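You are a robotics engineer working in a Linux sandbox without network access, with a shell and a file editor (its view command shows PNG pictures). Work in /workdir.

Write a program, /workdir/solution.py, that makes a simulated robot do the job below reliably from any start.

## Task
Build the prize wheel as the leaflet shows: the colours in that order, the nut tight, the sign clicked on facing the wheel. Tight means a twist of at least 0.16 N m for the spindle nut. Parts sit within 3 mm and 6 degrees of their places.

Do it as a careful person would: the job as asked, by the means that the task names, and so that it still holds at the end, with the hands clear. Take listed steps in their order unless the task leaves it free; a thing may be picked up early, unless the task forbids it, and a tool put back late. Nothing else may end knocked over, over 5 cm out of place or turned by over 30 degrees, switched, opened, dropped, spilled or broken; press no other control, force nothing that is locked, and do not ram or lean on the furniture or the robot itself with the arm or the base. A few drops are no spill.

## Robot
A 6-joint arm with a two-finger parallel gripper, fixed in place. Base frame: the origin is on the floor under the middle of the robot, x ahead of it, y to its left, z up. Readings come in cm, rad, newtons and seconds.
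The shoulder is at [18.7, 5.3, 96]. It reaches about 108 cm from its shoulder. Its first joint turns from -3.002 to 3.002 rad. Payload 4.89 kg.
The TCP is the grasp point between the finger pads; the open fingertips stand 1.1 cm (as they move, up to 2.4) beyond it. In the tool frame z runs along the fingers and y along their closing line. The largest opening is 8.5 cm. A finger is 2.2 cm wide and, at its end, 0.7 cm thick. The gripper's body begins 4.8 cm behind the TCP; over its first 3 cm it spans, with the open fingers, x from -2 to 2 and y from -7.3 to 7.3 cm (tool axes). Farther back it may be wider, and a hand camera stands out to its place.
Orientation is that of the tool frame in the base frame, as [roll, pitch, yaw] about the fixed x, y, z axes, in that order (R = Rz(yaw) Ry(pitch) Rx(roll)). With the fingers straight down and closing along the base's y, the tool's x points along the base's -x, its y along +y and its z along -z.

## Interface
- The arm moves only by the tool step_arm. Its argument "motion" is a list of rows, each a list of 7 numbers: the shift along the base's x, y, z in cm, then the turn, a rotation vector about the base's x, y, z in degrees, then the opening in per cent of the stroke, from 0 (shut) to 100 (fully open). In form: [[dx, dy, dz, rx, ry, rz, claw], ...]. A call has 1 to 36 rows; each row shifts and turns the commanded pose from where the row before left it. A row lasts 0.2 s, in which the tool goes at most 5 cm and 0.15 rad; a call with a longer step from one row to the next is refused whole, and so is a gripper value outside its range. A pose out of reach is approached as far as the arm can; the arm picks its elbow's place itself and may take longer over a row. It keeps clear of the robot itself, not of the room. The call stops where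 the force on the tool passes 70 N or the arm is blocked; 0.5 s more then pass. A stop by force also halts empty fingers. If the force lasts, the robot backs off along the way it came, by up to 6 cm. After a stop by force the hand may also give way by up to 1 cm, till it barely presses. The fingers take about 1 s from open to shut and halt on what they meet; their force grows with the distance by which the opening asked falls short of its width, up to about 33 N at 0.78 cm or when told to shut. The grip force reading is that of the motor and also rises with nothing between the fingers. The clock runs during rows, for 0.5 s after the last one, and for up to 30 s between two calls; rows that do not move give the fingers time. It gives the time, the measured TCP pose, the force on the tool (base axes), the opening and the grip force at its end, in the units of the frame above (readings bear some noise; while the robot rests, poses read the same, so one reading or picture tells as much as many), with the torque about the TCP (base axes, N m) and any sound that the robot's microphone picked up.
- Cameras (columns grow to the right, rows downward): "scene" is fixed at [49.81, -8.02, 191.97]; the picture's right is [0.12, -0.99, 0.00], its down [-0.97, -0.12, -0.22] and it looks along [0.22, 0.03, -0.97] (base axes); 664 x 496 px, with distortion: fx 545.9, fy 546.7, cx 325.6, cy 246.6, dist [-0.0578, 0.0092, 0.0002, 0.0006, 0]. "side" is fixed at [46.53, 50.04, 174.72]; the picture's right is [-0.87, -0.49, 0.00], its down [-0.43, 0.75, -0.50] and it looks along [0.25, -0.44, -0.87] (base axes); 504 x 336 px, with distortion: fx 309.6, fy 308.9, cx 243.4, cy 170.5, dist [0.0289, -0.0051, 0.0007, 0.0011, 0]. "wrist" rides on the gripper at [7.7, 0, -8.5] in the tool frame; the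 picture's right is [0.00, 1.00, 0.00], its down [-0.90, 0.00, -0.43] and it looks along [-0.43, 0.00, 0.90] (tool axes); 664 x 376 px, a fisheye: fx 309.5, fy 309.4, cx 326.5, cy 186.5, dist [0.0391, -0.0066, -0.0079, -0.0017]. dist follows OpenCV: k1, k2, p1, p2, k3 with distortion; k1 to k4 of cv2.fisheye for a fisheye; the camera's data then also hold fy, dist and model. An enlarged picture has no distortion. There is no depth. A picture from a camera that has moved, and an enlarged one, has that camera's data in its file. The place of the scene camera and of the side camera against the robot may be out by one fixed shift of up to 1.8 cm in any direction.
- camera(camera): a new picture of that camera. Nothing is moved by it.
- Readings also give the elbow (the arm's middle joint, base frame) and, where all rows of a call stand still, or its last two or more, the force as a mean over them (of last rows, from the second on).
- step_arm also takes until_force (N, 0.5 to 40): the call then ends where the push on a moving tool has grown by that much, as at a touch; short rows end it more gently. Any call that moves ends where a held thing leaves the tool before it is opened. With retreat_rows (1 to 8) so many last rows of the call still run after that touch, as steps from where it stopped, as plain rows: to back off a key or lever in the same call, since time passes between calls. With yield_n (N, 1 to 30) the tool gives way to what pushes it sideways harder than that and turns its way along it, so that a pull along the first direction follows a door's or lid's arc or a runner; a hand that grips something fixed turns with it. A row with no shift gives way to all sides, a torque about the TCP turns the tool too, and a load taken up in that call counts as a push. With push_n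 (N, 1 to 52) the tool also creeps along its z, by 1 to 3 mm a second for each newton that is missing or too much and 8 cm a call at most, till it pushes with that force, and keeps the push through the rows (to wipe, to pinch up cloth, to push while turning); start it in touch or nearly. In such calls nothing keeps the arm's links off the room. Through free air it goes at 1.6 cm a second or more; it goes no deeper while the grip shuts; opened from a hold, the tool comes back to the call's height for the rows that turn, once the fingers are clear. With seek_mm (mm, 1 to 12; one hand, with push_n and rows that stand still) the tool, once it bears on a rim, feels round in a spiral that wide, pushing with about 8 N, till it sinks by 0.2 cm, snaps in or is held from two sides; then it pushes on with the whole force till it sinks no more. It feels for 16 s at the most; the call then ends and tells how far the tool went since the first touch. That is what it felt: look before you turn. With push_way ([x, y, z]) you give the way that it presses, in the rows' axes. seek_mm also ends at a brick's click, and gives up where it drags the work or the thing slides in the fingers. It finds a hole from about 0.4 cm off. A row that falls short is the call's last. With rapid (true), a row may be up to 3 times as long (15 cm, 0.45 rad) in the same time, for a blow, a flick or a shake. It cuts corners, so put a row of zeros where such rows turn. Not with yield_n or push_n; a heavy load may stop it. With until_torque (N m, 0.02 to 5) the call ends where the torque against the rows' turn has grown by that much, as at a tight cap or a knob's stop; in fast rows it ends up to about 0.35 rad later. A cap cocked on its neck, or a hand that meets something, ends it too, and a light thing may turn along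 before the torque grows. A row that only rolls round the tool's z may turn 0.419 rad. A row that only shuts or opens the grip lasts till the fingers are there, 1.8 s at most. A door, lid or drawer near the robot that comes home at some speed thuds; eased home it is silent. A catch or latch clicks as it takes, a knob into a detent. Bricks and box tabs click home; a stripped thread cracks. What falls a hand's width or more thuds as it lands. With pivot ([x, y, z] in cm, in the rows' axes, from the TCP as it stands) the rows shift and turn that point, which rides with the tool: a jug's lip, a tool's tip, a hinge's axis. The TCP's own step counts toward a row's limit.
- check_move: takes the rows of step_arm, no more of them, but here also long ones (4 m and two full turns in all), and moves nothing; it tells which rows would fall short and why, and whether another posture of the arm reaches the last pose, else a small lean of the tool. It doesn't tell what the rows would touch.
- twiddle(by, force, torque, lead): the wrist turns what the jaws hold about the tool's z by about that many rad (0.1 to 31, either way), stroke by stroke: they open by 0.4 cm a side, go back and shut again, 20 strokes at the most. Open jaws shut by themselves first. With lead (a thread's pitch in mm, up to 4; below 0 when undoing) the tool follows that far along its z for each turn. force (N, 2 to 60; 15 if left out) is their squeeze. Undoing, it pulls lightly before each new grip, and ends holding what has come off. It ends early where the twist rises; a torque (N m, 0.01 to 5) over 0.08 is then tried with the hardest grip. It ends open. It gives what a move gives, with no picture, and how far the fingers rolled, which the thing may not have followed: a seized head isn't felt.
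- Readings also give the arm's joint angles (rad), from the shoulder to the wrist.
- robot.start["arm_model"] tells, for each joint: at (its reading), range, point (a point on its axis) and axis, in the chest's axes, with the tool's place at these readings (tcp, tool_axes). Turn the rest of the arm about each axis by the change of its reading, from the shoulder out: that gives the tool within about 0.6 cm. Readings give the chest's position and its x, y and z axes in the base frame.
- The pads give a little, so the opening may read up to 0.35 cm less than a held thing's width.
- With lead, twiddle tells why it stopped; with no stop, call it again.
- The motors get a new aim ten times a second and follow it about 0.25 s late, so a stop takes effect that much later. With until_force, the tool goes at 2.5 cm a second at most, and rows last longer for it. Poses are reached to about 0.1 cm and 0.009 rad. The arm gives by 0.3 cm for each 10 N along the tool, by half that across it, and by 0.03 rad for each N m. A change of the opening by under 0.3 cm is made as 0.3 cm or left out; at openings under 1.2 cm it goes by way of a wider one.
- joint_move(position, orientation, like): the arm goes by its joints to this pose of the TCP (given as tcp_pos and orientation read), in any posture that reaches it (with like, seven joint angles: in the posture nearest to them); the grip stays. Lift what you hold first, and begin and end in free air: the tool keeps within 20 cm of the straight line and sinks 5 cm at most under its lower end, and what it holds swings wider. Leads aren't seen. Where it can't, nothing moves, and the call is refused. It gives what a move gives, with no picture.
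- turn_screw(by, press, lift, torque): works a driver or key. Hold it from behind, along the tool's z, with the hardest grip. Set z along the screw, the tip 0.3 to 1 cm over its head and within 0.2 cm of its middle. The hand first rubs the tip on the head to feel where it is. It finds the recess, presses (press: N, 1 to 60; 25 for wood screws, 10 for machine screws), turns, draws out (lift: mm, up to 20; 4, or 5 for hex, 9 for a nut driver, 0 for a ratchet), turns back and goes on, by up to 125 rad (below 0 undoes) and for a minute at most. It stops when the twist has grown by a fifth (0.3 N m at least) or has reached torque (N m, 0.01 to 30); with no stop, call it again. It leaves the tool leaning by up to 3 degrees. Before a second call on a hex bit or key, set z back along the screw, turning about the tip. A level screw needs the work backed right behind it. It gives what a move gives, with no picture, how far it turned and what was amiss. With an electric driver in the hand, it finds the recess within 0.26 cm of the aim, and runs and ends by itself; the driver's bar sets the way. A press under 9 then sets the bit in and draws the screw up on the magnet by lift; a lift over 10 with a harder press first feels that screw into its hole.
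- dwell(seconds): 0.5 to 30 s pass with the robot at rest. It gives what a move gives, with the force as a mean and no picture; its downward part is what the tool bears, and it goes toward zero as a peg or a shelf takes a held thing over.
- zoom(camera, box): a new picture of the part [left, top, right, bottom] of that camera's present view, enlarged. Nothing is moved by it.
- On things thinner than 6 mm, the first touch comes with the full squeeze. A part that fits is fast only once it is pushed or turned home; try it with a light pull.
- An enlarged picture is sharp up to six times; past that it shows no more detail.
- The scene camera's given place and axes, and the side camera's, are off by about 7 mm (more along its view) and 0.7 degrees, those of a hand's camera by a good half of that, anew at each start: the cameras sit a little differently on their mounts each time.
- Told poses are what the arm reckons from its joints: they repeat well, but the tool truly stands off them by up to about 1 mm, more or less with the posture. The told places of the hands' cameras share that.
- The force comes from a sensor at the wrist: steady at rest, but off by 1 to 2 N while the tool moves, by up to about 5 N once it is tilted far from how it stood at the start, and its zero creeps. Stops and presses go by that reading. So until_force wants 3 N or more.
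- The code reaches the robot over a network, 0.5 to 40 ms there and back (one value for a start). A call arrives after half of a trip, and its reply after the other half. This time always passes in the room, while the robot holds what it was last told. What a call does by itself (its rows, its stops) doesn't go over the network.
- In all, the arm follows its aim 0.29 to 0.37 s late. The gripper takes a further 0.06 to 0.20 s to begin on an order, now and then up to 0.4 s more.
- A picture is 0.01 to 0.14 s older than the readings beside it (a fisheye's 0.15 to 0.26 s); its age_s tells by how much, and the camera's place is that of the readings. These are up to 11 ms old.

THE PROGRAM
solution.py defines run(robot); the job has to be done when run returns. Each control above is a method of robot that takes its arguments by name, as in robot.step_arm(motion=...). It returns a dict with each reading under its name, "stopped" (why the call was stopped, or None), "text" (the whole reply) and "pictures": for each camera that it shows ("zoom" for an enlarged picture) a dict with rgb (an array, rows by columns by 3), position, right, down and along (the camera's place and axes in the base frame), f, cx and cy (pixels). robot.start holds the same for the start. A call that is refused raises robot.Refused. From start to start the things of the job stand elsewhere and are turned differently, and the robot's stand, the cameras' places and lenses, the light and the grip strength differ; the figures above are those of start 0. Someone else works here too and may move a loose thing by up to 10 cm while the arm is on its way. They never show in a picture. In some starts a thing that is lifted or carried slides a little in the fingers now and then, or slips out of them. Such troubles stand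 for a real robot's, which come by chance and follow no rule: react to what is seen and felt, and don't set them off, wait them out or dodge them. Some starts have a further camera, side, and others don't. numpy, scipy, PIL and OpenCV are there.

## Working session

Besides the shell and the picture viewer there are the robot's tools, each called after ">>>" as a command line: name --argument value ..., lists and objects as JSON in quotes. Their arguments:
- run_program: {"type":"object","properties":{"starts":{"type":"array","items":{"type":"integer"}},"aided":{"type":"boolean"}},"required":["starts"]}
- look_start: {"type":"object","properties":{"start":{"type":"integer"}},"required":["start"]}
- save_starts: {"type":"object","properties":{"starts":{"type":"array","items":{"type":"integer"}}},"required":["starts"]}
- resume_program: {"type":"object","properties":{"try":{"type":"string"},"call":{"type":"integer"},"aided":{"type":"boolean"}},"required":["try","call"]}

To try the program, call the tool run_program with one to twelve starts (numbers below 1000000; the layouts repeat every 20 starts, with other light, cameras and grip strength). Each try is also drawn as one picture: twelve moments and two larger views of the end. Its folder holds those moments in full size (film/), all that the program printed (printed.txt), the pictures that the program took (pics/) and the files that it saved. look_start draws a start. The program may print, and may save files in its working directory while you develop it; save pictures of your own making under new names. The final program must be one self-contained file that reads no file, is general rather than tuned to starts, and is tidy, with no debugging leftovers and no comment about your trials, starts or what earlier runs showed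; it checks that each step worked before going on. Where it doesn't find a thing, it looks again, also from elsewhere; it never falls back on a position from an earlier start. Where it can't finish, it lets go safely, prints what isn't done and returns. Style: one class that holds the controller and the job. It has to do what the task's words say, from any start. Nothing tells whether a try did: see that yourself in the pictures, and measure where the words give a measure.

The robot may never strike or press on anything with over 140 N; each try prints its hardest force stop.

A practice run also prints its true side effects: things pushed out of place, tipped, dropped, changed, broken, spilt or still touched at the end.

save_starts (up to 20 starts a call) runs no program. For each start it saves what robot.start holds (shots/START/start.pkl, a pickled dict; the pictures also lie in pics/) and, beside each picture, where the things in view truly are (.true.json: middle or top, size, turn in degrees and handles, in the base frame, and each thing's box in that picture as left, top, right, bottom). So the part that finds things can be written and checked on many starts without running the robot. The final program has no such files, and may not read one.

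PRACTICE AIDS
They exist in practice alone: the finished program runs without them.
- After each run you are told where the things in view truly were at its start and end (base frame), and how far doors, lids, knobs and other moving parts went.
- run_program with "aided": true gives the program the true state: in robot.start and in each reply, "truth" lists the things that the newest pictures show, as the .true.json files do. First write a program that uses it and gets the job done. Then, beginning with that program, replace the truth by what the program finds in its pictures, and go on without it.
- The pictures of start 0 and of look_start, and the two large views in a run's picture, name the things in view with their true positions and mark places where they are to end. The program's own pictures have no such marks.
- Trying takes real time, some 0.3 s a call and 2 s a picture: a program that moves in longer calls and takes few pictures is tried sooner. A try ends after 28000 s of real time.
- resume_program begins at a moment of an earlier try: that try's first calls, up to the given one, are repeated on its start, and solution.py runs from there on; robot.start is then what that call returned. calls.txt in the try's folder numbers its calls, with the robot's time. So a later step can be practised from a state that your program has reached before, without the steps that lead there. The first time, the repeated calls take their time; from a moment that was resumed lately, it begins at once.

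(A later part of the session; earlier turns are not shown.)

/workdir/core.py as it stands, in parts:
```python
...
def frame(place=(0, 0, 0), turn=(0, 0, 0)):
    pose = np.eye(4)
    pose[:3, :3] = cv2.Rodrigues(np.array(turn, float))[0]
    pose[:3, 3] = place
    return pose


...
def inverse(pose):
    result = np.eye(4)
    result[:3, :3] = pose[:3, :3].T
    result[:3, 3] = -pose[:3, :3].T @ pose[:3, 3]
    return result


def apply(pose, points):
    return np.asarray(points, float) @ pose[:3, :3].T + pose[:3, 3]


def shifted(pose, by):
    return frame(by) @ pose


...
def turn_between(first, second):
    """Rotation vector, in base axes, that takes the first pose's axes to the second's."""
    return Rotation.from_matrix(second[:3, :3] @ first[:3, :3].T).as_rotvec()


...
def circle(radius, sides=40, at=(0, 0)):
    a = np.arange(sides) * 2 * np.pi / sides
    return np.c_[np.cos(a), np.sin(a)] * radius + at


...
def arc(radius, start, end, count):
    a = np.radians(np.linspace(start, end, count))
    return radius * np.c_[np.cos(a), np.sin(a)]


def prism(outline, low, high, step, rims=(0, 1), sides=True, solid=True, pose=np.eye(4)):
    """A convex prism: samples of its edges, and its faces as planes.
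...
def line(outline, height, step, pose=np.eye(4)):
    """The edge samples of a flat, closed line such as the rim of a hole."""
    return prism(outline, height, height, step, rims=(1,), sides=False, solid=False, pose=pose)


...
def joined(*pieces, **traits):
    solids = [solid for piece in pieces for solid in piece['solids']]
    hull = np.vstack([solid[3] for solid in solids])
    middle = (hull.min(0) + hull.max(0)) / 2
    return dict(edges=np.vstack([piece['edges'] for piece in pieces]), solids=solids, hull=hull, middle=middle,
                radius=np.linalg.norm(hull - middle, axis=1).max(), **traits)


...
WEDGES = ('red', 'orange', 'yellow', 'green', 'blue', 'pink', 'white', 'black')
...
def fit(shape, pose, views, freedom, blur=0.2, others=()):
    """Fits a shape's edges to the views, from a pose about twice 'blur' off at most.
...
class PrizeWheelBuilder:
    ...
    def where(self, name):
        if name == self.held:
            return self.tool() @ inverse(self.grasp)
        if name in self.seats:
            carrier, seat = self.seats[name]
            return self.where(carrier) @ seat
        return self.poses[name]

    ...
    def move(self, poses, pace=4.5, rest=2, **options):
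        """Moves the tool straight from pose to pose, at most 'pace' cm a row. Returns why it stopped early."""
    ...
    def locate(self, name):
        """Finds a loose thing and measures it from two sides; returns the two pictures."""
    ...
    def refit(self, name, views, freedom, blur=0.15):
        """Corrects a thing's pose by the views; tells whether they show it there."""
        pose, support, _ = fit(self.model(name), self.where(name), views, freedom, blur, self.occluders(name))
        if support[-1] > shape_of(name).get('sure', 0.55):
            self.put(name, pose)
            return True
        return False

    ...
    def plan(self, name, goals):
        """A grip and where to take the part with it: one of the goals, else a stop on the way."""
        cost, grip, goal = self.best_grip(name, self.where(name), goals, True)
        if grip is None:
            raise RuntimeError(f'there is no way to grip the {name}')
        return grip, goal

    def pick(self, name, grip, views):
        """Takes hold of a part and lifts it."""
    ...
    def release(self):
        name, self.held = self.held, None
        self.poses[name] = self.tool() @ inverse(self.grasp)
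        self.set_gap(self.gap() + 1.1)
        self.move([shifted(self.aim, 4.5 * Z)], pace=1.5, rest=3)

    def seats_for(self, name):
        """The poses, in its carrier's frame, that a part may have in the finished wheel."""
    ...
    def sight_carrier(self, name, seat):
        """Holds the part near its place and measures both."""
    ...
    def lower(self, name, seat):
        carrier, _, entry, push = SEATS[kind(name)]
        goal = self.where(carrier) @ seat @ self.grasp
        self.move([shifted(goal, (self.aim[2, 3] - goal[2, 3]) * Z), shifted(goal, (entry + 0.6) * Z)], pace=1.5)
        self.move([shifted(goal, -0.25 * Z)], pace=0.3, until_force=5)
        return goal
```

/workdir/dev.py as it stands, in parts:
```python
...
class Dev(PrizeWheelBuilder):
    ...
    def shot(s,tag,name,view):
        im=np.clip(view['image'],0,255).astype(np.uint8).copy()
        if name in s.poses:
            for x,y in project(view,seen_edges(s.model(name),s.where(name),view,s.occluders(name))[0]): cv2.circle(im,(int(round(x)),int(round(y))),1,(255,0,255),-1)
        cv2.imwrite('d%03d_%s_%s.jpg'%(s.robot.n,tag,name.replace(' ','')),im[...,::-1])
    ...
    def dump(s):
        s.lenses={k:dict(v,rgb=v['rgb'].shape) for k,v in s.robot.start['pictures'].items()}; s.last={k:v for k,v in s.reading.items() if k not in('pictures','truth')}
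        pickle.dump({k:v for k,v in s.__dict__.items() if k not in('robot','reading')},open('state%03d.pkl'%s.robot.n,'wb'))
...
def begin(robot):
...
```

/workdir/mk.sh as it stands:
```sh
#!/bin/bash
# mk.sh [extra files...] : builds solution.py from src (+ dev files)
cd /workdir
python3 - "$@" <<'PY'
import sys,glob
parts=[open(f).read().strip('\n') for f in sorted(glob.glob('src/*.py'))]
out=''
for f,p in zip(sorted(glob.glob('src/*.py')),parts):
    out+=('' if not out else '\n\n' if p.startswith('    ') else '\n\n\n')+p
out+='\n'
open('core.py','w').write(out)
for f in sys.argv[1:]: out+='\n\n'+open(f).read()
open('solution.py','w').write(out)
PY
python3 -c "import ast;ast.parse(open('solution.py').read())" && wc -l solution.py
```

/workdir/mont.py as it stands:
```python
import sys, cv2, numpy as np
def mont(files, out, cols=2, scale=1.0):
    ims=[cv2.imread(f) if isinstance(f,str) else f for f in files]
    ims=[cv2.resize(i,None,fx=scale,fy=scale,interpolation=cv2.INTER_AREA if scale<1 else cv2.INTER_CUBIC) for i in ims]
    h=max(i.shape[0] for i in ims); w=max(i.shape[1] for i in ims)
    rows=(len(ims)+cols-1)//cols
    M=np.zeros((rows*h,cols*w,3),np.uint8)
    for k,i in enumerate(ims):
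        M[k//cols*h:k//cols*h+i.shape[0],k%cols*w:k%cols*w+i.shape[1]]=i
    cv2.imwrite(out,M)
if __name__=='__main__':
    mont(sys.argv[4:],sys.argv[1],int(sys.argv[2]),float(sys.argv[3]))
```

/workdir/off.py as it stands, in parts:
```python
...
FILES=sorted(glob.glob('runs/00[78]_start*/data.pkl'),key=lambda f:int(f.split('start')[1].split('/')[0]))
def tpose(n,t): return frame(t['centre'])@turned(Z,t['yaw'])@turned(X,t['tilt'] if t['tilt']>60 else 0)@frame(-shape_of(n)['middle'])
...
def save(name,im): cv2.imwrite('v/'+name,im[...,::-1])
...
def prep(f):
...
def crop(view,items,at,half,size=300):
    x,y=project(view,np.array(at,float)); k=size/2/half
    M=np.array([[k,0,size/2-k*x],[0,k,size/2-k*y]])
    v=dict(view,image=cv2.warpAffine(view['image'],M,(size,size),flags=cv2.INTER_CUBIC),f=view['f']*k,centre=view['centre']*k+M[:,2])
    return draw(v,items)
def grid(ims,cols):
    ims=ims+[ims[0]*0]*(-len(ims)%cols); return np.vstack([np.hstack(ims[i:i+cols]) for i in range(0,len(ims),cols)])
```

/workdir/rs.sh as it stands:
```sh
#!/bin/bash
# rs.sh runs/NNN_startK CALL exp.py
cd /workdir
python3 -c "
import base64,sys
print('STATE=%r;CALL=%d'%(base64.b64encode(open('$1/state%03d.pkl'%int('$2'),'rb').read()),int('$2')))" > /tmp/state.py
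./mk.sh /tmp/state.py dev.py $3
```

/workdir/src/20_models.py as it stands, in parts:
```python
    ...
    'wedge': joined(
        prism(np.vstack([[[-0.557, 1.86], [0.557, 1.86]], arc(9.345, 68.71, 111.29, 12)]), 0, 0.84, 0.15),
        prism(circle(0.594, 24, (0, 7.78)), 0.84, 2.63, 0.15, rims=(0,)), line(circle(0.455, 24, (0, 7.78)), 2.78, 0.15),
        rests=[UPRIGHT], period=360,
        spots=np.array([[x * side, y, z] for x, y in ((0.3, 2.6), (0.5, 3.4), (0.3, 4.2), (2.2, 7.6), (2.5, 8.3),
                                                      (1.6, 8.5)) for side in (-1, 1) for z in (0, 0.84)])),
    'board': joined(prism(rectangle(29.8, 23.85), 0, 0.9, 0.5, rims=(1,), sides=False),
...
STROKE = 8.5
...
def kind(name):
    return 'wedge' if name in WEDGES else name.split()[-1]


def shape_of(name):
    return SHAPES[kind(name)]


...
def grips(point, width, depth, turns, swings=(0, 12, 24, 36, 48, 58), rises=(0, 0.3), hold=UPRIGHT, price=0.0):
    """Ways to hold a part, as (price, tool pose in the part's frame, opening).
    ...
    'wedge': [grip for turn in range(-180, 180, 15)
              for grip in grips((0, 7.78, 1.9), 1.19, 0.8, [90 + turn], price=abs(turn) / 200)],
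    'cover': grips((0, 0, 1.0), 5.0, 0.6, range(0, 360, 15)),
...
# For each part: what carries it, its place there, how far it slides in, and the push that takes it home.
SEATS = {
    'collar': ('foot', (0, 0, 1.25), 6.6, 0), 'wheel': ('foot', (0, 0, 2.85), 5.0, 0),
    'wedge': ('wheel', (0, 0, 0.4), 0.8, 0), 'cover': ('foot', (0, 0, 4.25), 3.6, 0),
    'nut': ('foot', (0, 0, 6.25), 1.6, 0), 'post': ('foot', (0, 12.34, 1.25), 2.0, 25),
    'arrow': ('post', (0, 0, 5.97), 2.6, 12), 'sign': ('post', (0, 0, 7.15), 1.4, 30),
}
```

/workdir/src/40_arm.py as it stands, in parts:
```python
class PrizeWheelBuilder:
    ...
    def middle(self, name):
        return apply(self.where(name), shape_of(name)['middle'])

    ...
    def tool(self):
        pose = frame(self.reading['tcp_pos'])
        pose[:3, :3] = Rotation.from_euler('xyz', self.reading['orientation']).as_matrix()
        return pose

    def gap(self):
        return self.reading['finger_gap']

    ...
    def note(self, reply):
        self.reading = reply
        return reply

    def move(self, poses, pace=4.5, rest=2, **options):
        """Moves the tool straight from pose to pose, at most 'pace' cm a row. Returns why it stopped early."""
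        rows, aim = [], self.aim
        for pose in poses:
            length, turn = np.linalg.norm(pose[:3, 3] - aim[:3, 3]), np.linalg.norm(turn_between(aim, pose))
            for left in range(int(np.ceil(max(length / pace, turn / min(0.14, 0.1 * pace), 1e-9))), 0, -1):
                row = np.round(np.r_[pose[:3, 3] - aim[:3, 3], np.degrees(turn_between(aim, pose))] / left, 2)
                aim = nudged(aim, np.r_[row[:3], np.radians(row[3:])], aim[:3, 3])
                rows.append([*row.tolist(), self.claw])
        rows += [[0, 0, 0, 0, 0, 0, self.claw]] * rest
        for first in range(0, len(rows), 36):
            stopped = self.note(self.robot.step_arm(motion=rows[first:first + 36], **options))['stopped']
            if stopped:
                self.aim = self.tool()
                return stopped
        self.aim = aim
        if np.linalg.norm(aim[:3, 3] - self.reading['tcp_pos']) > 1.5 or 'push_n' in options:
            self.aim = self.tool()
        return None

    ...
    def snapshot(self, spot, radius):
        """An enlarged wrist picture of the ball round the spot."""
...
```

View /workdir/v/a.png

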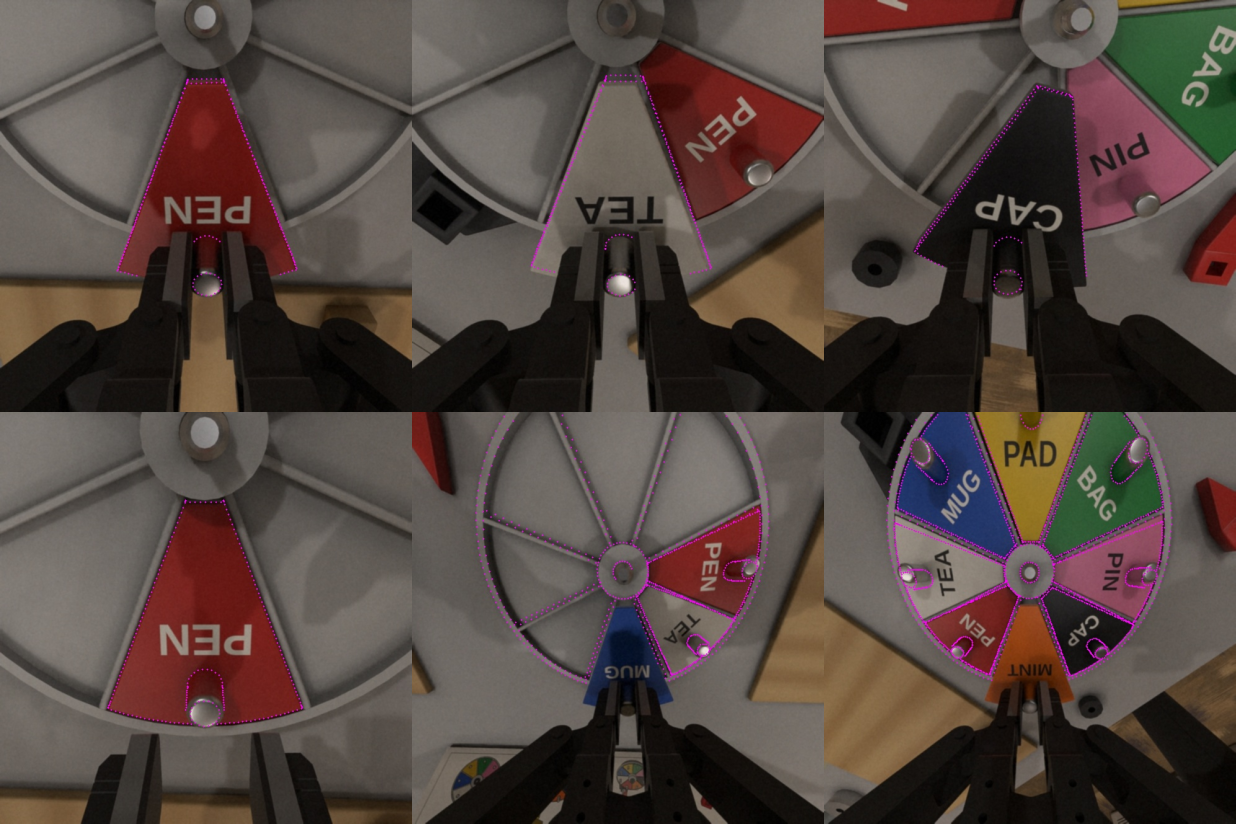

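```bash
cd /workdir && ./mk.sh >/dev/null; cat > t8.py <<'EOF'
from off import *
np.set_printoptions(precision=3,suppress=True,linewidth=200)
def wedge(p):
    R,y0,off,t,Rb,y0b,offb,py,pr,ph,pt,ptr=p
    def outline(R,y0,off):
        a=22.5; w=y0*np.tan(np.radians(a))-off/np.cos(np.radians(a)); b=a-np.degrees(np.arcsin(off/R))
        return np.vstack([[[-w,y0],[w,y0]],arc(R,90-b,90+b,12)])
    return joined(prism(outline(R,y0,off),0,t,.15,rims=(1,)),line(outline(Rb,y0b,offb),0,.15),
        prism(circle(pr,24,(0,py)),t,ph,.15,rims=(0,)),line(circle(ptr,24,(0,py)),pt,.15))
data=[]
for f in FILES[::2]:
    d,tr,b,sv=prep(f)
    for n in WEDGES:
        if tr[n]['tilt']==0 and n in d and n!='white':
            P=tpose(n,tr[n]); P[2,3]=tr[n]['foot_top_z'][0]-.07
            data.append((P,d[n]))
data=data[::2]; print(len(data))
p=np.array([9.345,1.86,.197,.84,9.345,1.86,.197,7.78,.594,2.63,2.78,.455])
# per-edge-group residuals by Gauss-Newton on the parameters
for it in range(4):
    sh=wedge(p); A=[];r=[];sup=[]
    for k,(P,vs) in enumerate(data):
        P,su,_=fit(sh,P,vs,(1,.001,.01,10),.1); data[k]=(P,vs); sup.append(su)
    sup=np.mean(sup,0); best=sup.mean()
    def score(q):
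        s=wedge(q); return np.mean([fit(s,P,vs,(1,.001,.01,10),.025)[1].mean() for P,vs in data])
    best=score(p); step=(.05,.03,.02,.015)[it]
    for i in range(len(p)):
        for sg in (1,-1):
            moved=False
            while True:
                q=p.copy(); q[i]+=sg*step; s=score(q)
                if s>best+1e-4: p,best,moved=q,s,True
                else: break
            if moved: break
    print(it,sup,best,p,flush=True)
sh=wedge(p); ims=[]
for P,vs in data[:3]:
    ims+=[crop(vs[1],[],apply(P,[0,7.6,1.2]),130,400),crop(vs[1],[],apply(P,[0,2.5,.5]),90,400)]
save('a.png',grid(ims[::2]+ims[1::2],3))
EOF
python3 t8.py
```

```text
17
0 [0.766 0.868] 0.8225921150975016 [9.345 1.86  0.197 0.84  9.195 1.86  0.197 7.78  0.594 2.63  2.78  0.405]
1 [0.776 0.87 ] 0.8263738349467955 [9.345 1.86  0.197 0.84  9.195 1.83  0.197 7.78  0.594 2.63  2.81  0.435]
2 [0.778 0.874] 0.8439430133561762 [9.365 1.84  0.197 0.82  9.215 1.85  0.197 7.82  0.594 2.63  2.75  0.435]
3 [0.817 0.868] 0.8535983787892677 [9.38  1.855 0.197 0.805 9.215 1.85  0.197 7.82  0.594 2.63  2.765 0.435]
```

View /workdir/v/a.png

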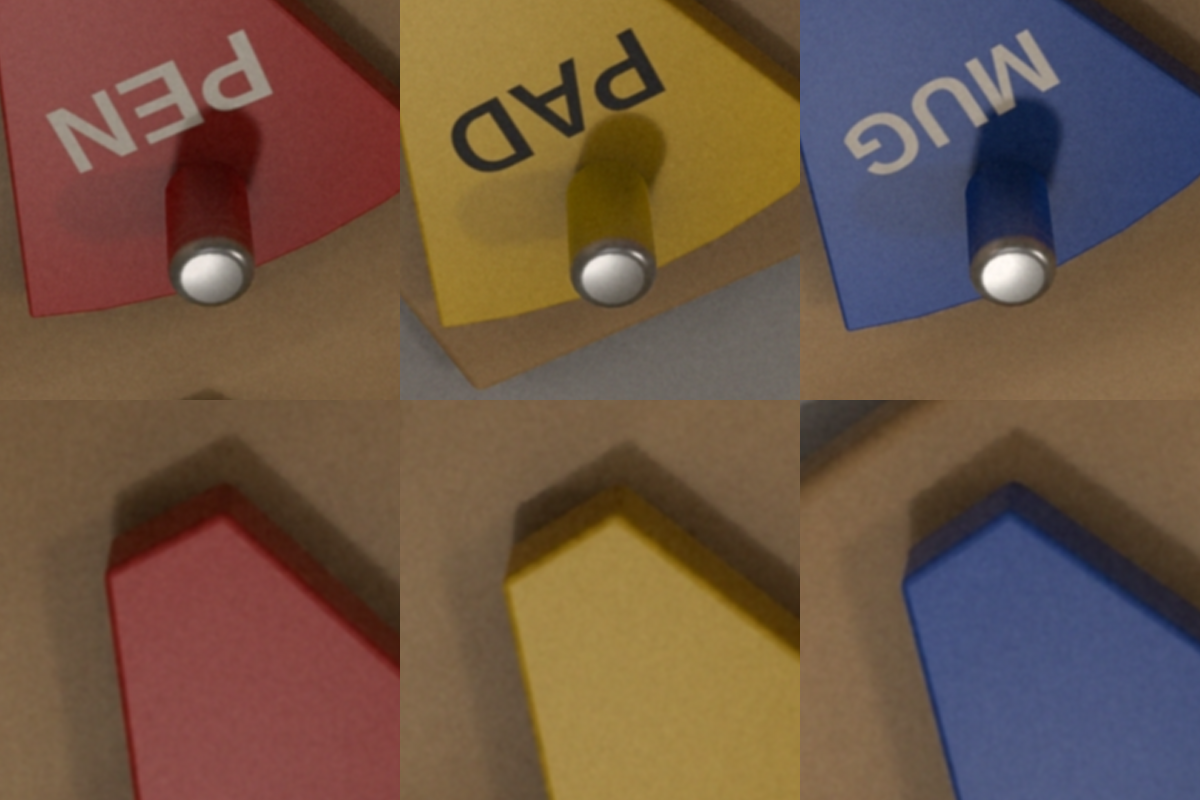

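```bash
cd /workdir
python3 - <<'EOF'
s=open('src/20_models.py').read()
s=s.replace("prism(np.vstack([[[-0.557, 1.86], [0.557, 1.86]], arc(9.345, 68.71, 111.29, 12)]), 0, 0.84, 0.15),","prism(np.vstack([[[-0.553, 1.85], [0.553, 1.85]], arc(9.38, 68.7, 111.3, 12)]), 0, 0.79, 0.15),")
s=s.replace("prism(circle(0.594, 24, (0, 7.78)), 0.84, 2.63, 0.15, rims=(0,)), line(circle(0.455, 24, (0, 7.78)), 2.78, 0.15),","prism(circle(0.594, 24, (0, 7.81)), 0.79, 2.63, 0.15, rims=(0,)), line(circle(0.44, 24, (0, 7.81)), 2.77, 0.15),")
s=s.replace("for z in (0, 0.84)","for z in (0, 0.79)").replace("grips((0, 7.78, 1.9)","grips((0, 7.81, 1.9)")
a=s.index("SEATS = {")
s=s[:a]+'''SEATS = {
    'collar': ('foot', (0, 0, 1.2), 6.6, 0), 'wheel': ('foot', (0, 0, 2.8), 5.0, 0),
    'wedge': ('wheel', (0, 0, 0.6), 0.6, 0), 'cover': ('foot', (0, 0, 4.4), 3.4, 0),
    'nut': ('foot', (0, 0, 6.4), 1.4, 0), 'post': ('foot', (0, 12.34, 1.2), 2.0, 25),
    'arrow': ('post', (0, 0, 6.0), 2.6, 12), 'sign': ('post', (0, 0, 7.2), 1.4, 30),
}
'''
open('src/20_models.py','w').write(s)
s=open('src/40_arm.py').read()
s=s.replace("""        if np.linalg.norm(aim[:3, 3] - self.reading['tcp_pos']) > 1.5 or 'push_n' in options:
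            self.aim = self.tool()
""","""        lag = np.linalg.norm(aim[:3, 3] - self.reading['tcp_pos']) + 10 * np.linalg.norm(turn_between(aim, self.tool()))
        if 'push_n' in options or lag > (0.2 if rest > 1 and not options else 2):
            self.aim = self.tool()
""")
open('src/40_arm.py','w').write(s)
EOF
cat > e3.py <<'EOF'
def run(robot):
    b=begin(robot); r=b.robot
    b.note(r.dwell(seconds=1))
    for k in range(3):
        rep=b.note(r.twiddle(by=20,force=15,torque=.2,lead=1.25)); b.aim=b.tool(); b.claw=100*b.gap()/STROKE
        v=b.snapshot(b.middle('nut'),4); b.shot('tw','nut',v); print(r.truth['nut'],r.truth['foot']['yaw'],r.truth['wheel']['yaw'],rep['clock'])
        b.dump()
EOF
./rs.sh runs/013_start0 266 e3.py
```

```text
1222 solution.py
```

>>> resume_program --try "013_start0" --call 266 --aided true

```text
start 0: the program ran to its end; ended at 687 s after 7 calls; force stops 0; side effects: none; picture: runs/014_start0/film.png
truly, at the start (base frame, cm): prize wheel foot middle [79.9, -1.4, 78.9], turned -88.0 degrees; bearing collar middle [59.4, 31.1, 76.3], turned -130.0 degrees; spinning wheel middle [78.3, 24.7, 77.4], turned -90.0 degrees; red prize wedge middle [75.0, -41.0, 77.3], turned -96.0 degrees; white prize wedge middle [86.4, -23.0, 77.1], turned -59.0 degrees; blue prize wedge middle [65.2, -36.2, 77.3], turned -90.0 degrees; yellow prize wedge middle [85.2, -44.1, 77.3], turned -90.0 degrees; green prize wedge middle [72.0, -54.7, 76.4], turned -111.0 degrees; pink prize wedge middle [85.2, -36.2, 77.3], turned -90.0 degrees; black prize wedge middle [75.1, -24.5, 77.3], turned -148.0 degrees; orange prize wedge middle [65.2, -28.3, 77.3], turned -90.0 degrees; hub cover middle [75.4, 47.1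, 76.0], turned 43.0 degrees; pointer post middle [67.0, 16.4, 80.2], turned -90.0 degrees; pointer arrow middle [68.7, -15.5, 75.6], turned 98.0 degrees; spindle nut middle [61.1, 4.3, 75.7], turned -71.0 degrees; prize wheel sign middle [99.3, 35.2, 76.0], turned 123.0 degrees
truly, at the end (base frame, cm): prize wheel foot middle [79.9, -1.4, 78.9], turned -88.0 degrees; spinning wheel middle [77.0, -1.5, 79.3], turned -92.0 degrees; red prize wedge middle [77.2, 4.1, 79.8], turned -2.0 degrees; white prize wedge middle [81.1, 2.4, 79.8], turned -47.0 degrees; blue prize wedge middle [82.6, -1.7, 79.8], turned -92.0 degrees; yellow prize wedge middle [80.9, -5.7, 79.8], turned -137.0 degrees; green prize wedge middle [76.8, -7.1, 79.8], turned 178.0 degrees; pink prize wedge middle [72.9, -5.3, 79.8], turned 133.0 degrees; black prize wedge middle [71.3, -1.3, 79.8], turned 89.0 degrees; orange prize wedge middle [73.2, 2.6, 79.8], turned 43.0 degrees; hub cover middle [77.0, -1.4, 80.4], turned 8.0 degrees; pointer post middle [67.0, 16.4, 80.2], turned -90.0 degrees; pointer arrow middle [68.7, -15.5, 75.6], turned 98.0 degrees; spindle nut middle [77.0, -1.5, 82.4], turned -98.0 degrees; prize wheel sign middle [99.3, 35.2, 76.0], turned 123.0 degrees; prize wheel parts board middle [75.5, 26.2, 76.2], turned -90.0 degrees
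   #267 dwell {'seconds': 1} rows 0  p [76.98 -1.49 84.99] f [ 0.3 -0.9  0.3] t [ 0.34  0.04 -0.51] gap 2.62 | mean force: [0.38, -1.05, 0.23]
   #268 twiddle {'by': 20, 'force': 15, 'torque': 0.2, 'lead': 1.25} rows 0  p [76.95 -1.47 84.71] f [-0.3 -0.2 -0.8] t [ 0.03 -0.01 -0.01] gap 3.99 | mean force: [-0.11, -0.27, -0.86] fingers rolled: 15.202 strokes: 7
{'name': 'spindle nut', 'centre': [77.0, -1.5, 82.8], 'size': [2.8, 2.8, 1.5], 'yaw': 129.0, 'tilt': 0, 'foot_top_z': [82.1, 83.6]} -88.0 -92.0 575.5
   #270 twiddle {'by': 20, 'force': 15, 'torque': 0.2, 'lead': 1.25} rows 0  p [76.96 -1.45 84.35] f [ 0.6 -0.3 -0.2] t [ 0.04  0.1  -0.03] gap 3.91 | mean force: [0.42, -0.15, -0.23] fingers rolled: 15.708 strokes: 6
{'name': 'spindle nut', 'centre': [77.0, -1.5, 82.5], 'size': [2.8, 2.8, 1.5], 'yaw': -51.0, 'tilt': 0, 'foot_top_z': [81.8, 83.3]} -88.0 -92.0 639.2
   #272 twiddle {'by': 20, 'force': 15, 'torque': 0.2, 'lead': 1.25} rows 0 STOP p [76.96 -1.44 84.3 ] f [ 0.   0.1 -0.4] t [-0.02  0.02 -0.01] gap 3.91 | mean force: [0.01, 0.07, -0.27] fingers rolled: 6.632 strokes: 5 stopped: the twist at the wrist rose to the torque asked for
{'name': 'spindle nut', 'centre': [77.0, -1.5, 82.4], 'size': [2.8, 2.8, 1.5], 'yaw': -98.0, 'tilt': 0, 'foot_top_z': [81.6, 83.1]} -88.0 -92.0 687.2
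```

```bash
cd /workdir && cat > e3.py <<'EOF'
def run(robot):
    b=begin(robot); r=b.robot
    for tq in (.2,.25,.3,.4,.55,.8,1.2):
        rep=b.note(r.twiddle(by=3,force=15,torque=tq,lead=1.25)); b.aim=b.tool(); b.claw=100*b.gap()/STROKE
        v=b.snapshot(b.middle('nut'),4); print(r.truth['nut']['centre'],r.truth['nut']['yaw'],r.truth['foot']['yaw'],r.truth['wheel']['yaw'],rep['clock'],rep.get('sound'))
    print(list(rep))
EOF
./rs.sh runs/014_start0 273 e3.py
```

```text
1221 solution.py
```

>>> resume_program --try "014_start0" --call 273 --aided true

```text
start 0: the program ran to its end; ended at 816 s after 14 calls; force stops 0; side effects: none; picture: runs/015_start0/film.png
truly, at the start (base frame, cm): prize wheel foot middle [79.9, -1.4, 78.9], turned -88.0 degrees; bearing collar middle [59.4, 31.1, 76.3], turned -130.0 degrees; spinning wheel middle [78.3, 24.7, 77.4], turned -90.0 degrees; red prize wedge middle [75.0, -41.0, 77.3], turned -96.0 degrees; white prize wedge middle [86.4, -23.0, 77.1], turned -59.0 degrees; blue prize wedge middle [65.2, -36.2, 77.3], turned -90.0 degrees; yellow prize wedge middle [85.2, -44.1, 77.3], turned -90.0 degrees; green prize wedge middle [72.0, -54.7, 76.4], turned -111.0 degrees; pink prize wedge middle [85.2, -36.2, 77.3], turned -90.0 degrees; black prize wedge middle [75.1, -24.5, 77.3], turned -148.0 degrees; orange prize wedge middle [65.2, -28.3, 77.3], turned -90.0 degrees; hub cover middle [75.4, 47.1, 76.0], turned 43.0 degrees; pointer post middle [67.0, 16.4, 80.2], turned -90.0 degrees; pointer arrow middle [68.7, -15.5, 75.6], turned 98.0 degrees; spindle nut middle [61.1, 4.3, 75.7], turned -71.0 degrees; prize wheel sign middle [99.3, 35.2, 76.0], turned 123.0 degrees
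truly, at the end (base frame, cm): prize wheel foot middle [79.9, -1.4, 78.9], turned -88.0 degrees; spinning wheel middle [77.0, -1.5, 79.3], turned -92.0 degrees; red prize wedge middle [77.2, 4.1, 79.8], turned -2.0 degrees; white prize wedge middle [81.1, 2.4, 79.8], turned -47.0 degrees; blue prize wedge middle [82.6, -1.7, 79.8], turned -92.0 degrees; yellow prize wedge middle [80.9, -5.7, 79.8], turned -137.0 degrees; green prize wedge middle [76.8, -7.1, 79.8], turned 178.0 degrees; pink prize wedge middle [72.9, -5.3, 79.8], turned 133.0 degrees; black prize wedge middle [71.3, -1.3, 79.8], turned 89.0 degrees; orange prize wedge middle [73.2, 2.6, 79.8], turned 43.0 degrees; hub cover middle [77.0, -1.4, 80.4], turned 8.0 degrees; pointer post middle [67.0, 16.4, 80.2], turned -90.0 degrees; pointer arrow middle [68.7, -15.5, 75.6], turned 98.0 degrees; spindle nut middle [77.0, -1.5, 82.4], turned -103.0 degrees; prize wheel sign middle [99.3, 35.2, 76.0], turned 123.0 degrees; prize wheel parts board middle [75.5, 26.2, 76.2], turned -90.0 degrees
   #274 twiddle {'by': 3, 'force': 15, 'torque': 0.2, 'lead': 1.25} rows 0 STOP p [76.95 -1.45 84.33] f [-0.5 -0.6  0.4] t [ 0.07 -0.03 -0.02] gap 3.91 | mean force: [-0.32, -0.35, 0.46] fingers rolled: 0.0 strokes: 2 stopped: the twist at the wrist rose to the torque asked for
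[77.0, -1.5, 82.4] -100.0 -88.0 -92.0 699.9 None
   #276 twiddle {'by': 3, 'force': 15, 'torque': 0.25, 'lead': 1.25} rows 0 STOP p [76.97 -1.47 84.34] f [ 0.1 -0.2  0.1] t [ 0.04  0.05 -0.04] gap 3.91 | mean force: [0.0, -0.22, 0.12] fingers rolled: 0.0 strokes: 2 stopped: the twist at the wrist rose to the torque asked for
[77.0, -1.5, 82.4] -102.0 -88.0 -92.0 712.7 None
   #278 twiddle {'by': 3, 'force': 15, 'torque': 0.3, 'lead': 1.25} rows 0 STOP p [77.   -1.49 84.36] f [-0.2 -0.6 -1. ] t [ 0.07 -0.01 -0.01] gap 3.91 | mean force: [-0.05, -0.66, -0.9] fingers rolled: 0.0 strokes: 2 stopped: the twist at the wrist rose to the torque asked for
[77.0, -1.5, 82.4] -103.0 -88.0 -92.0 725.2 None
   #280 twiddle {'by': 3, 'force': 15, 'torque': 0.4, 'lead': 1.25} rows 0 STOP p [76.99 -1.49 84.38] f [ 0.6 -0.1 -0.7] t [ 0.02  0.11 -0.01] gap 3.91 | mean force: [0.47, -0.14, -0.69] fingers rolled: 0.0 strokes: 2 stopped: the twist at the wrist rose to the torque asked for
[77.0, -1.5, 82.4] -103.0 -88.0 -92.0 738.0 None
   #282 twiddle {'by': 3, 'force': 15, 'torque': 0.55, 'lead': 1.25} rows 0 STOP p [76.98 -1.46 84.39] f [ 0.3  0.  -0.4] t [ 0.    0.06 -0.04] gap 3.99 | mean force: [0.45, -0.07, -0.45] fingers rolled: 2.269 strokes: 5 stopped: the twist at the wrist rose to the torque asked for
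[77.0, -1.5, 82.4] -103.0 -88.0 -92.0 774.0 None
   #284 twiddle {'by': 3, 'force': 15, 'torque': 0.8, 'lead': 1.25} rows 0  p [76.92 -1.53 84.41] f [ 0.3 -0.5 -0.2] t [ 0.05  0.11 -0.04] gap 4.14 | mean force: [0.3, -0.47, 0.06] fingers rolled: 3.002 strokes: 2
[77.0, -1.5, 82.4] -103.0 -88.0 -92.0 791.4 None
   #286 twiddle {'by': 3, 'force': 15, 'torque': 1.2, 'lead': 1.25} rows 0  p [76.93 -1.52 84.41] f [ 0.  -0.4 -0.2] t [ 0.06  0.04 -0.04] gap 4.14 | mean force: [-0.19, -0.5, -0.05] fingers rolled: 3.002 strokes: 3
[77.0, -1.5, 82.4] -103.0 -88.0 -92.0 816.3 None
['stopped', 'text', 'clock', 'tcp_pos', 'orientation', 'ft_force', 'mean force', 'torque', 'finger_gap', 'finger_force', 'joint angles', 'elbow', 'chest position', 'chest axes', 'fingers rolled', 'strokes', 'truth', 'pictures']
```

```bash
cd /workdir
sed -i "s/'nut': ('foot', (0, 0, 6.4), 1.4, 0)/'nut': ('foot', (0, 0, 6.6), 1.2, 0)/" src/20_models.py
cat > e3.py <<'EOF'
def fetch(b,name):
    for k in range(3):
        try:
            views=b.locate(name); carrier=SEATS[kind(name)][0]
            grip,goal=b.plan(name,[b.where(carrier)@s for s in b.seats_for(name)]); seat=inverse(b.where(carrier))@goal
            b.pick(name,grip,views); break
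        except RuntimeError as e: print('!!',e)
    b.sight_carrier(name,seat); b.dump(); goal=b.lower(name,seat)
    print('left',b.tool()[:3,3]-goal[:3,3],'gap',b.gap()); b.dump()
    for f in (10,20,30):
        b.move([shifted(goal,-(.2+.035*f)*Z)],pace=.15,until_force=f)
        print('left',b.tool()[:3,3]-goal[:3,3]); b.dump()
    return carrier,seat
def drop(b,name,carrier,seat):
    b.release(); b.seats[name]=carrier,seat
    b.refit(name,[b.snapshot(b.middle(name),shape_of(name)['radius']+1)],(.3,.3,5,5)); b.dump()
def run(robot):
    b=begin(robot); b.held=None; b.seats['nut']='foot',frame(6.6*Z)
    for k,n in enumerate(b.order): b.seats[n]='wheel',b.seats_for(n)[0]
    b.move([shifted(b.aim,5*Z)])
    for name in ['post','arrow']:
        drop(b,name,*fetch(b,name))
EOF
./rs.sh runs/014_start0 273 e3.py
```

```text
1237 solution.py
```

>>> resume_program --try "014_start0" --call 273 --aided true

```text
start 0: the program ran to its end; ended at 770 s after 43 calls; force stops 0; side effects: none; picture: runs/016_start0/film.png
truly, at the start (base frame, cm): prize wheel foot middle [79.9, -1.4, 78.9], turned -88.0 degrees; bearing collar middle [59.4, 31.1, 76.3], turned -130.0 degrees; spinning wheel middle [78.3, 24.7, 77.4], turned -90.0 degrees; red prize wedge middle [75.0, -41.0, 77.3], turned -96.0 degrees; white prize wedge middle [86.4, -23.0, 77.1], turned -59.0 degrees; blue prize wedge middle [65.2, -36.2, 77.3], turned -90.0 degrees; yellow prize wedge middle [85.2, -44.1, 77.3], turned -90.0 degrees; green prize wedge middle [72.0, -54.7, 76.4], turned -111.0 degrees; pink prize wedge middle [85.2, -36.2, 77.3], turned -90.0 degrees; black prize wedge middle [75.1, -24.5, 77.3], turned -148.0 degrees; orange prize wedge middle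 [65.2, -28.3, 77.3], turned -90.0 degrees; hub cover middle [75.4, 47.1, 76.0], turned 43.0 degrees; pointer post middle [67.0, 16.4, 80.2], turned -90.0 degrees; pointer arrow middle [68.7, -15.5, 75.6], turned 98.0 degrees; spindle nut middle [61.1, 4.3, 75.7], turned -71.0 degrees; prize wheel sign middle [99.3, 35.2, 76.0], turned 123.0 degrees
truly, at the end (base frame, cm): prize wheel foot middle [79.9, -1.4, 78.9], turned -88.0 degrees; spinning wheel middle [77.0, -1.5, 79.3], turned -92.0 degrees; red prize wedge middle [77.2, 4.1, 79.8], turned -2.0 degrees; white prize wedge middle [81.1, 2.4, 79.8], turned -47.0 degrees; blue prize wedge middle [82.6, -1.7, 79.8], turned -92.0 degrees; yellow prize wedge middle [80.9, -5.7, 79.8], turned -137.0 degrees; green prize wedge middle [76.8, -7.1, 79.8], turned 178.0 degrees; pink prize wedge middle [72.9, -5.3, 79.8], turned 133.0 degrees; black prize wedge middle [71.3, -1.3, 79.8], turned 89.0 degrees; orange prize wedge middle [73.2, 2.6, 79.8], turned 43.0 degrees; hub cover middle [77.0, -1.4, 80.4], turned 8.0 degrees; pointer post middle [89.4, -1.1, 80.5], turned -89.0 degrees; pointer arrow middle [87.4, -1.1, 82.8], turned -89.0 degrees; spindle nut middle [77.0, -1.5, 82.4], turned -98.0 degrees; prize wheel sign middle [99.3, 35.2, 76.0], turned 123.0 degrees; prize wheel leaflet middle [109.7, -4.9, 88.3], turned -91.0 degrees
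  #286 refit post True [0.91] moved [ 0.09 -0.01 -0.23] [0.62 0.31 1.82] err [ 0.12  0.02 -0.23] tilt 0.6/0
  #287 refit foot True [0.69] moved [-0.    0.04 -0.  ] [-0.02  0.    0.03] err [-0.    0.04 -0.12] tilt 0.0/0
   #289 step_arm {'until_force': 5} rows 12 STOP p [89.31 -1.03 84.12] f [ 1.4  0.8 -1.2] t [ 0.08 -0.04 -0.01] gap 1.6 | stopped in row 6: force
left [0.08 0.   1.57] gap 1.6
   #290 step_arm {'until_force': 10} rows 17  p [89.32 -1.   82.41] f [4.7 0.7 3.9] t [ 0.15 -0.09  0.07] gap 1.6 | mean force: [4.86, 0.78, 3.5]
     #290 aim-tool [-0.09 -0.03 -0.41] [-0.06  0.22  0.14] 1
left [ 0.09  0.03 -0.14]
   #291 step_arm {'until_force': 20} rows 5  p [89.33 -1.01 82.4 ] f [3.9 1.2 9. ] t [0.14 0.01 0.05] gap 1.6 | mean force: [4.0, 1.15, 8.99]
     #291 aim-tool [-0.1  -0.02 -0.75] [-0.06  0.22  0.14] 1
left [ 0.1   0.02 -0.15]
   #292 step_arm {'until_force': 30} rows 5  p [89.33 -1.01 82.39] f [ 2.5  1.2 16.2] t [0.18 0.13 0.06] gap 1.6 | mean force: [2.4, 1.35, 16.06]
     #292 aim-tool [-0.1  -0.02 -1.09] [-0.06  0.22  0.14] 1
left [ 0.1   0.02 -0.16]
  #295 refit post True [0.85] moved [ 0.16 -0.03 -0.19] [-0.37  0.64 -0.29] err [ 0.1   0.   -0.29] tilt 0.8/0
  #307 refit arrow True [0.93] moved [-0.03 -0.01  0.15] [ 0.58  2.02 -0.04] err [-0.11  0.    0.  ] tilt 2.6/1
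  #308 refit post True [0.77] moved [-0.27  0.01 -0.05] [-1.52 -0.99 -3.01] err [-0.17  0.01 -0.33] tilt 2.0/0
   #310 step_arm {'until_force': 5} rows 14 STOP p [89.22 -0.96 84.77] f [ 0.3 -0.4  1.2] t [ 0.04  0.11 -0.03] gap 2.43 | stopped in row 12: force
left [ 0.04 -0.05  0.35] gap 2.43
   #311 step_arm {'until_force': 10} rows 9 STOP p [89.21 -0.93 84.76] f [ 0.5 -0.9  0.7] t [0.11 0.15 0.  ] gap 2.43 | stopped in row 7: force
left [ 0.03 -0.02  0.34]
   #312 step_arm {'until_force': 20} rows 11 STOP p [89.2  -0.88 84.75] f [ 0.6 -1.   3. ] t [ 0.13  0.16 -0.03] gap 2.43 | mean force: [-1.19, -0.71, 20.78] stopped in row 11: force
left [0.02 0.03 0.33]
   #313 step_arm {'until_force': 30} rows 13  p [89.29 -0.87 84.6 ] f [-2.   0.1 26.7] t [0.17 0.21 0.  ] gap 2.47 | mean force: [-1.92, 0.01, 26.45]
     #313 aim-tool [-0.11 -0.04 -1.43] [ 0.19  0.62 -0.16] 1
left [0.11 0.04 0.18]
  #316 refit arrow True [0.89] moved [ 0.04 -0.1   0.35] [ 1.99 -1.1   2.15] err [-0.11  0.04  0.01] tilt 1.4/2
```

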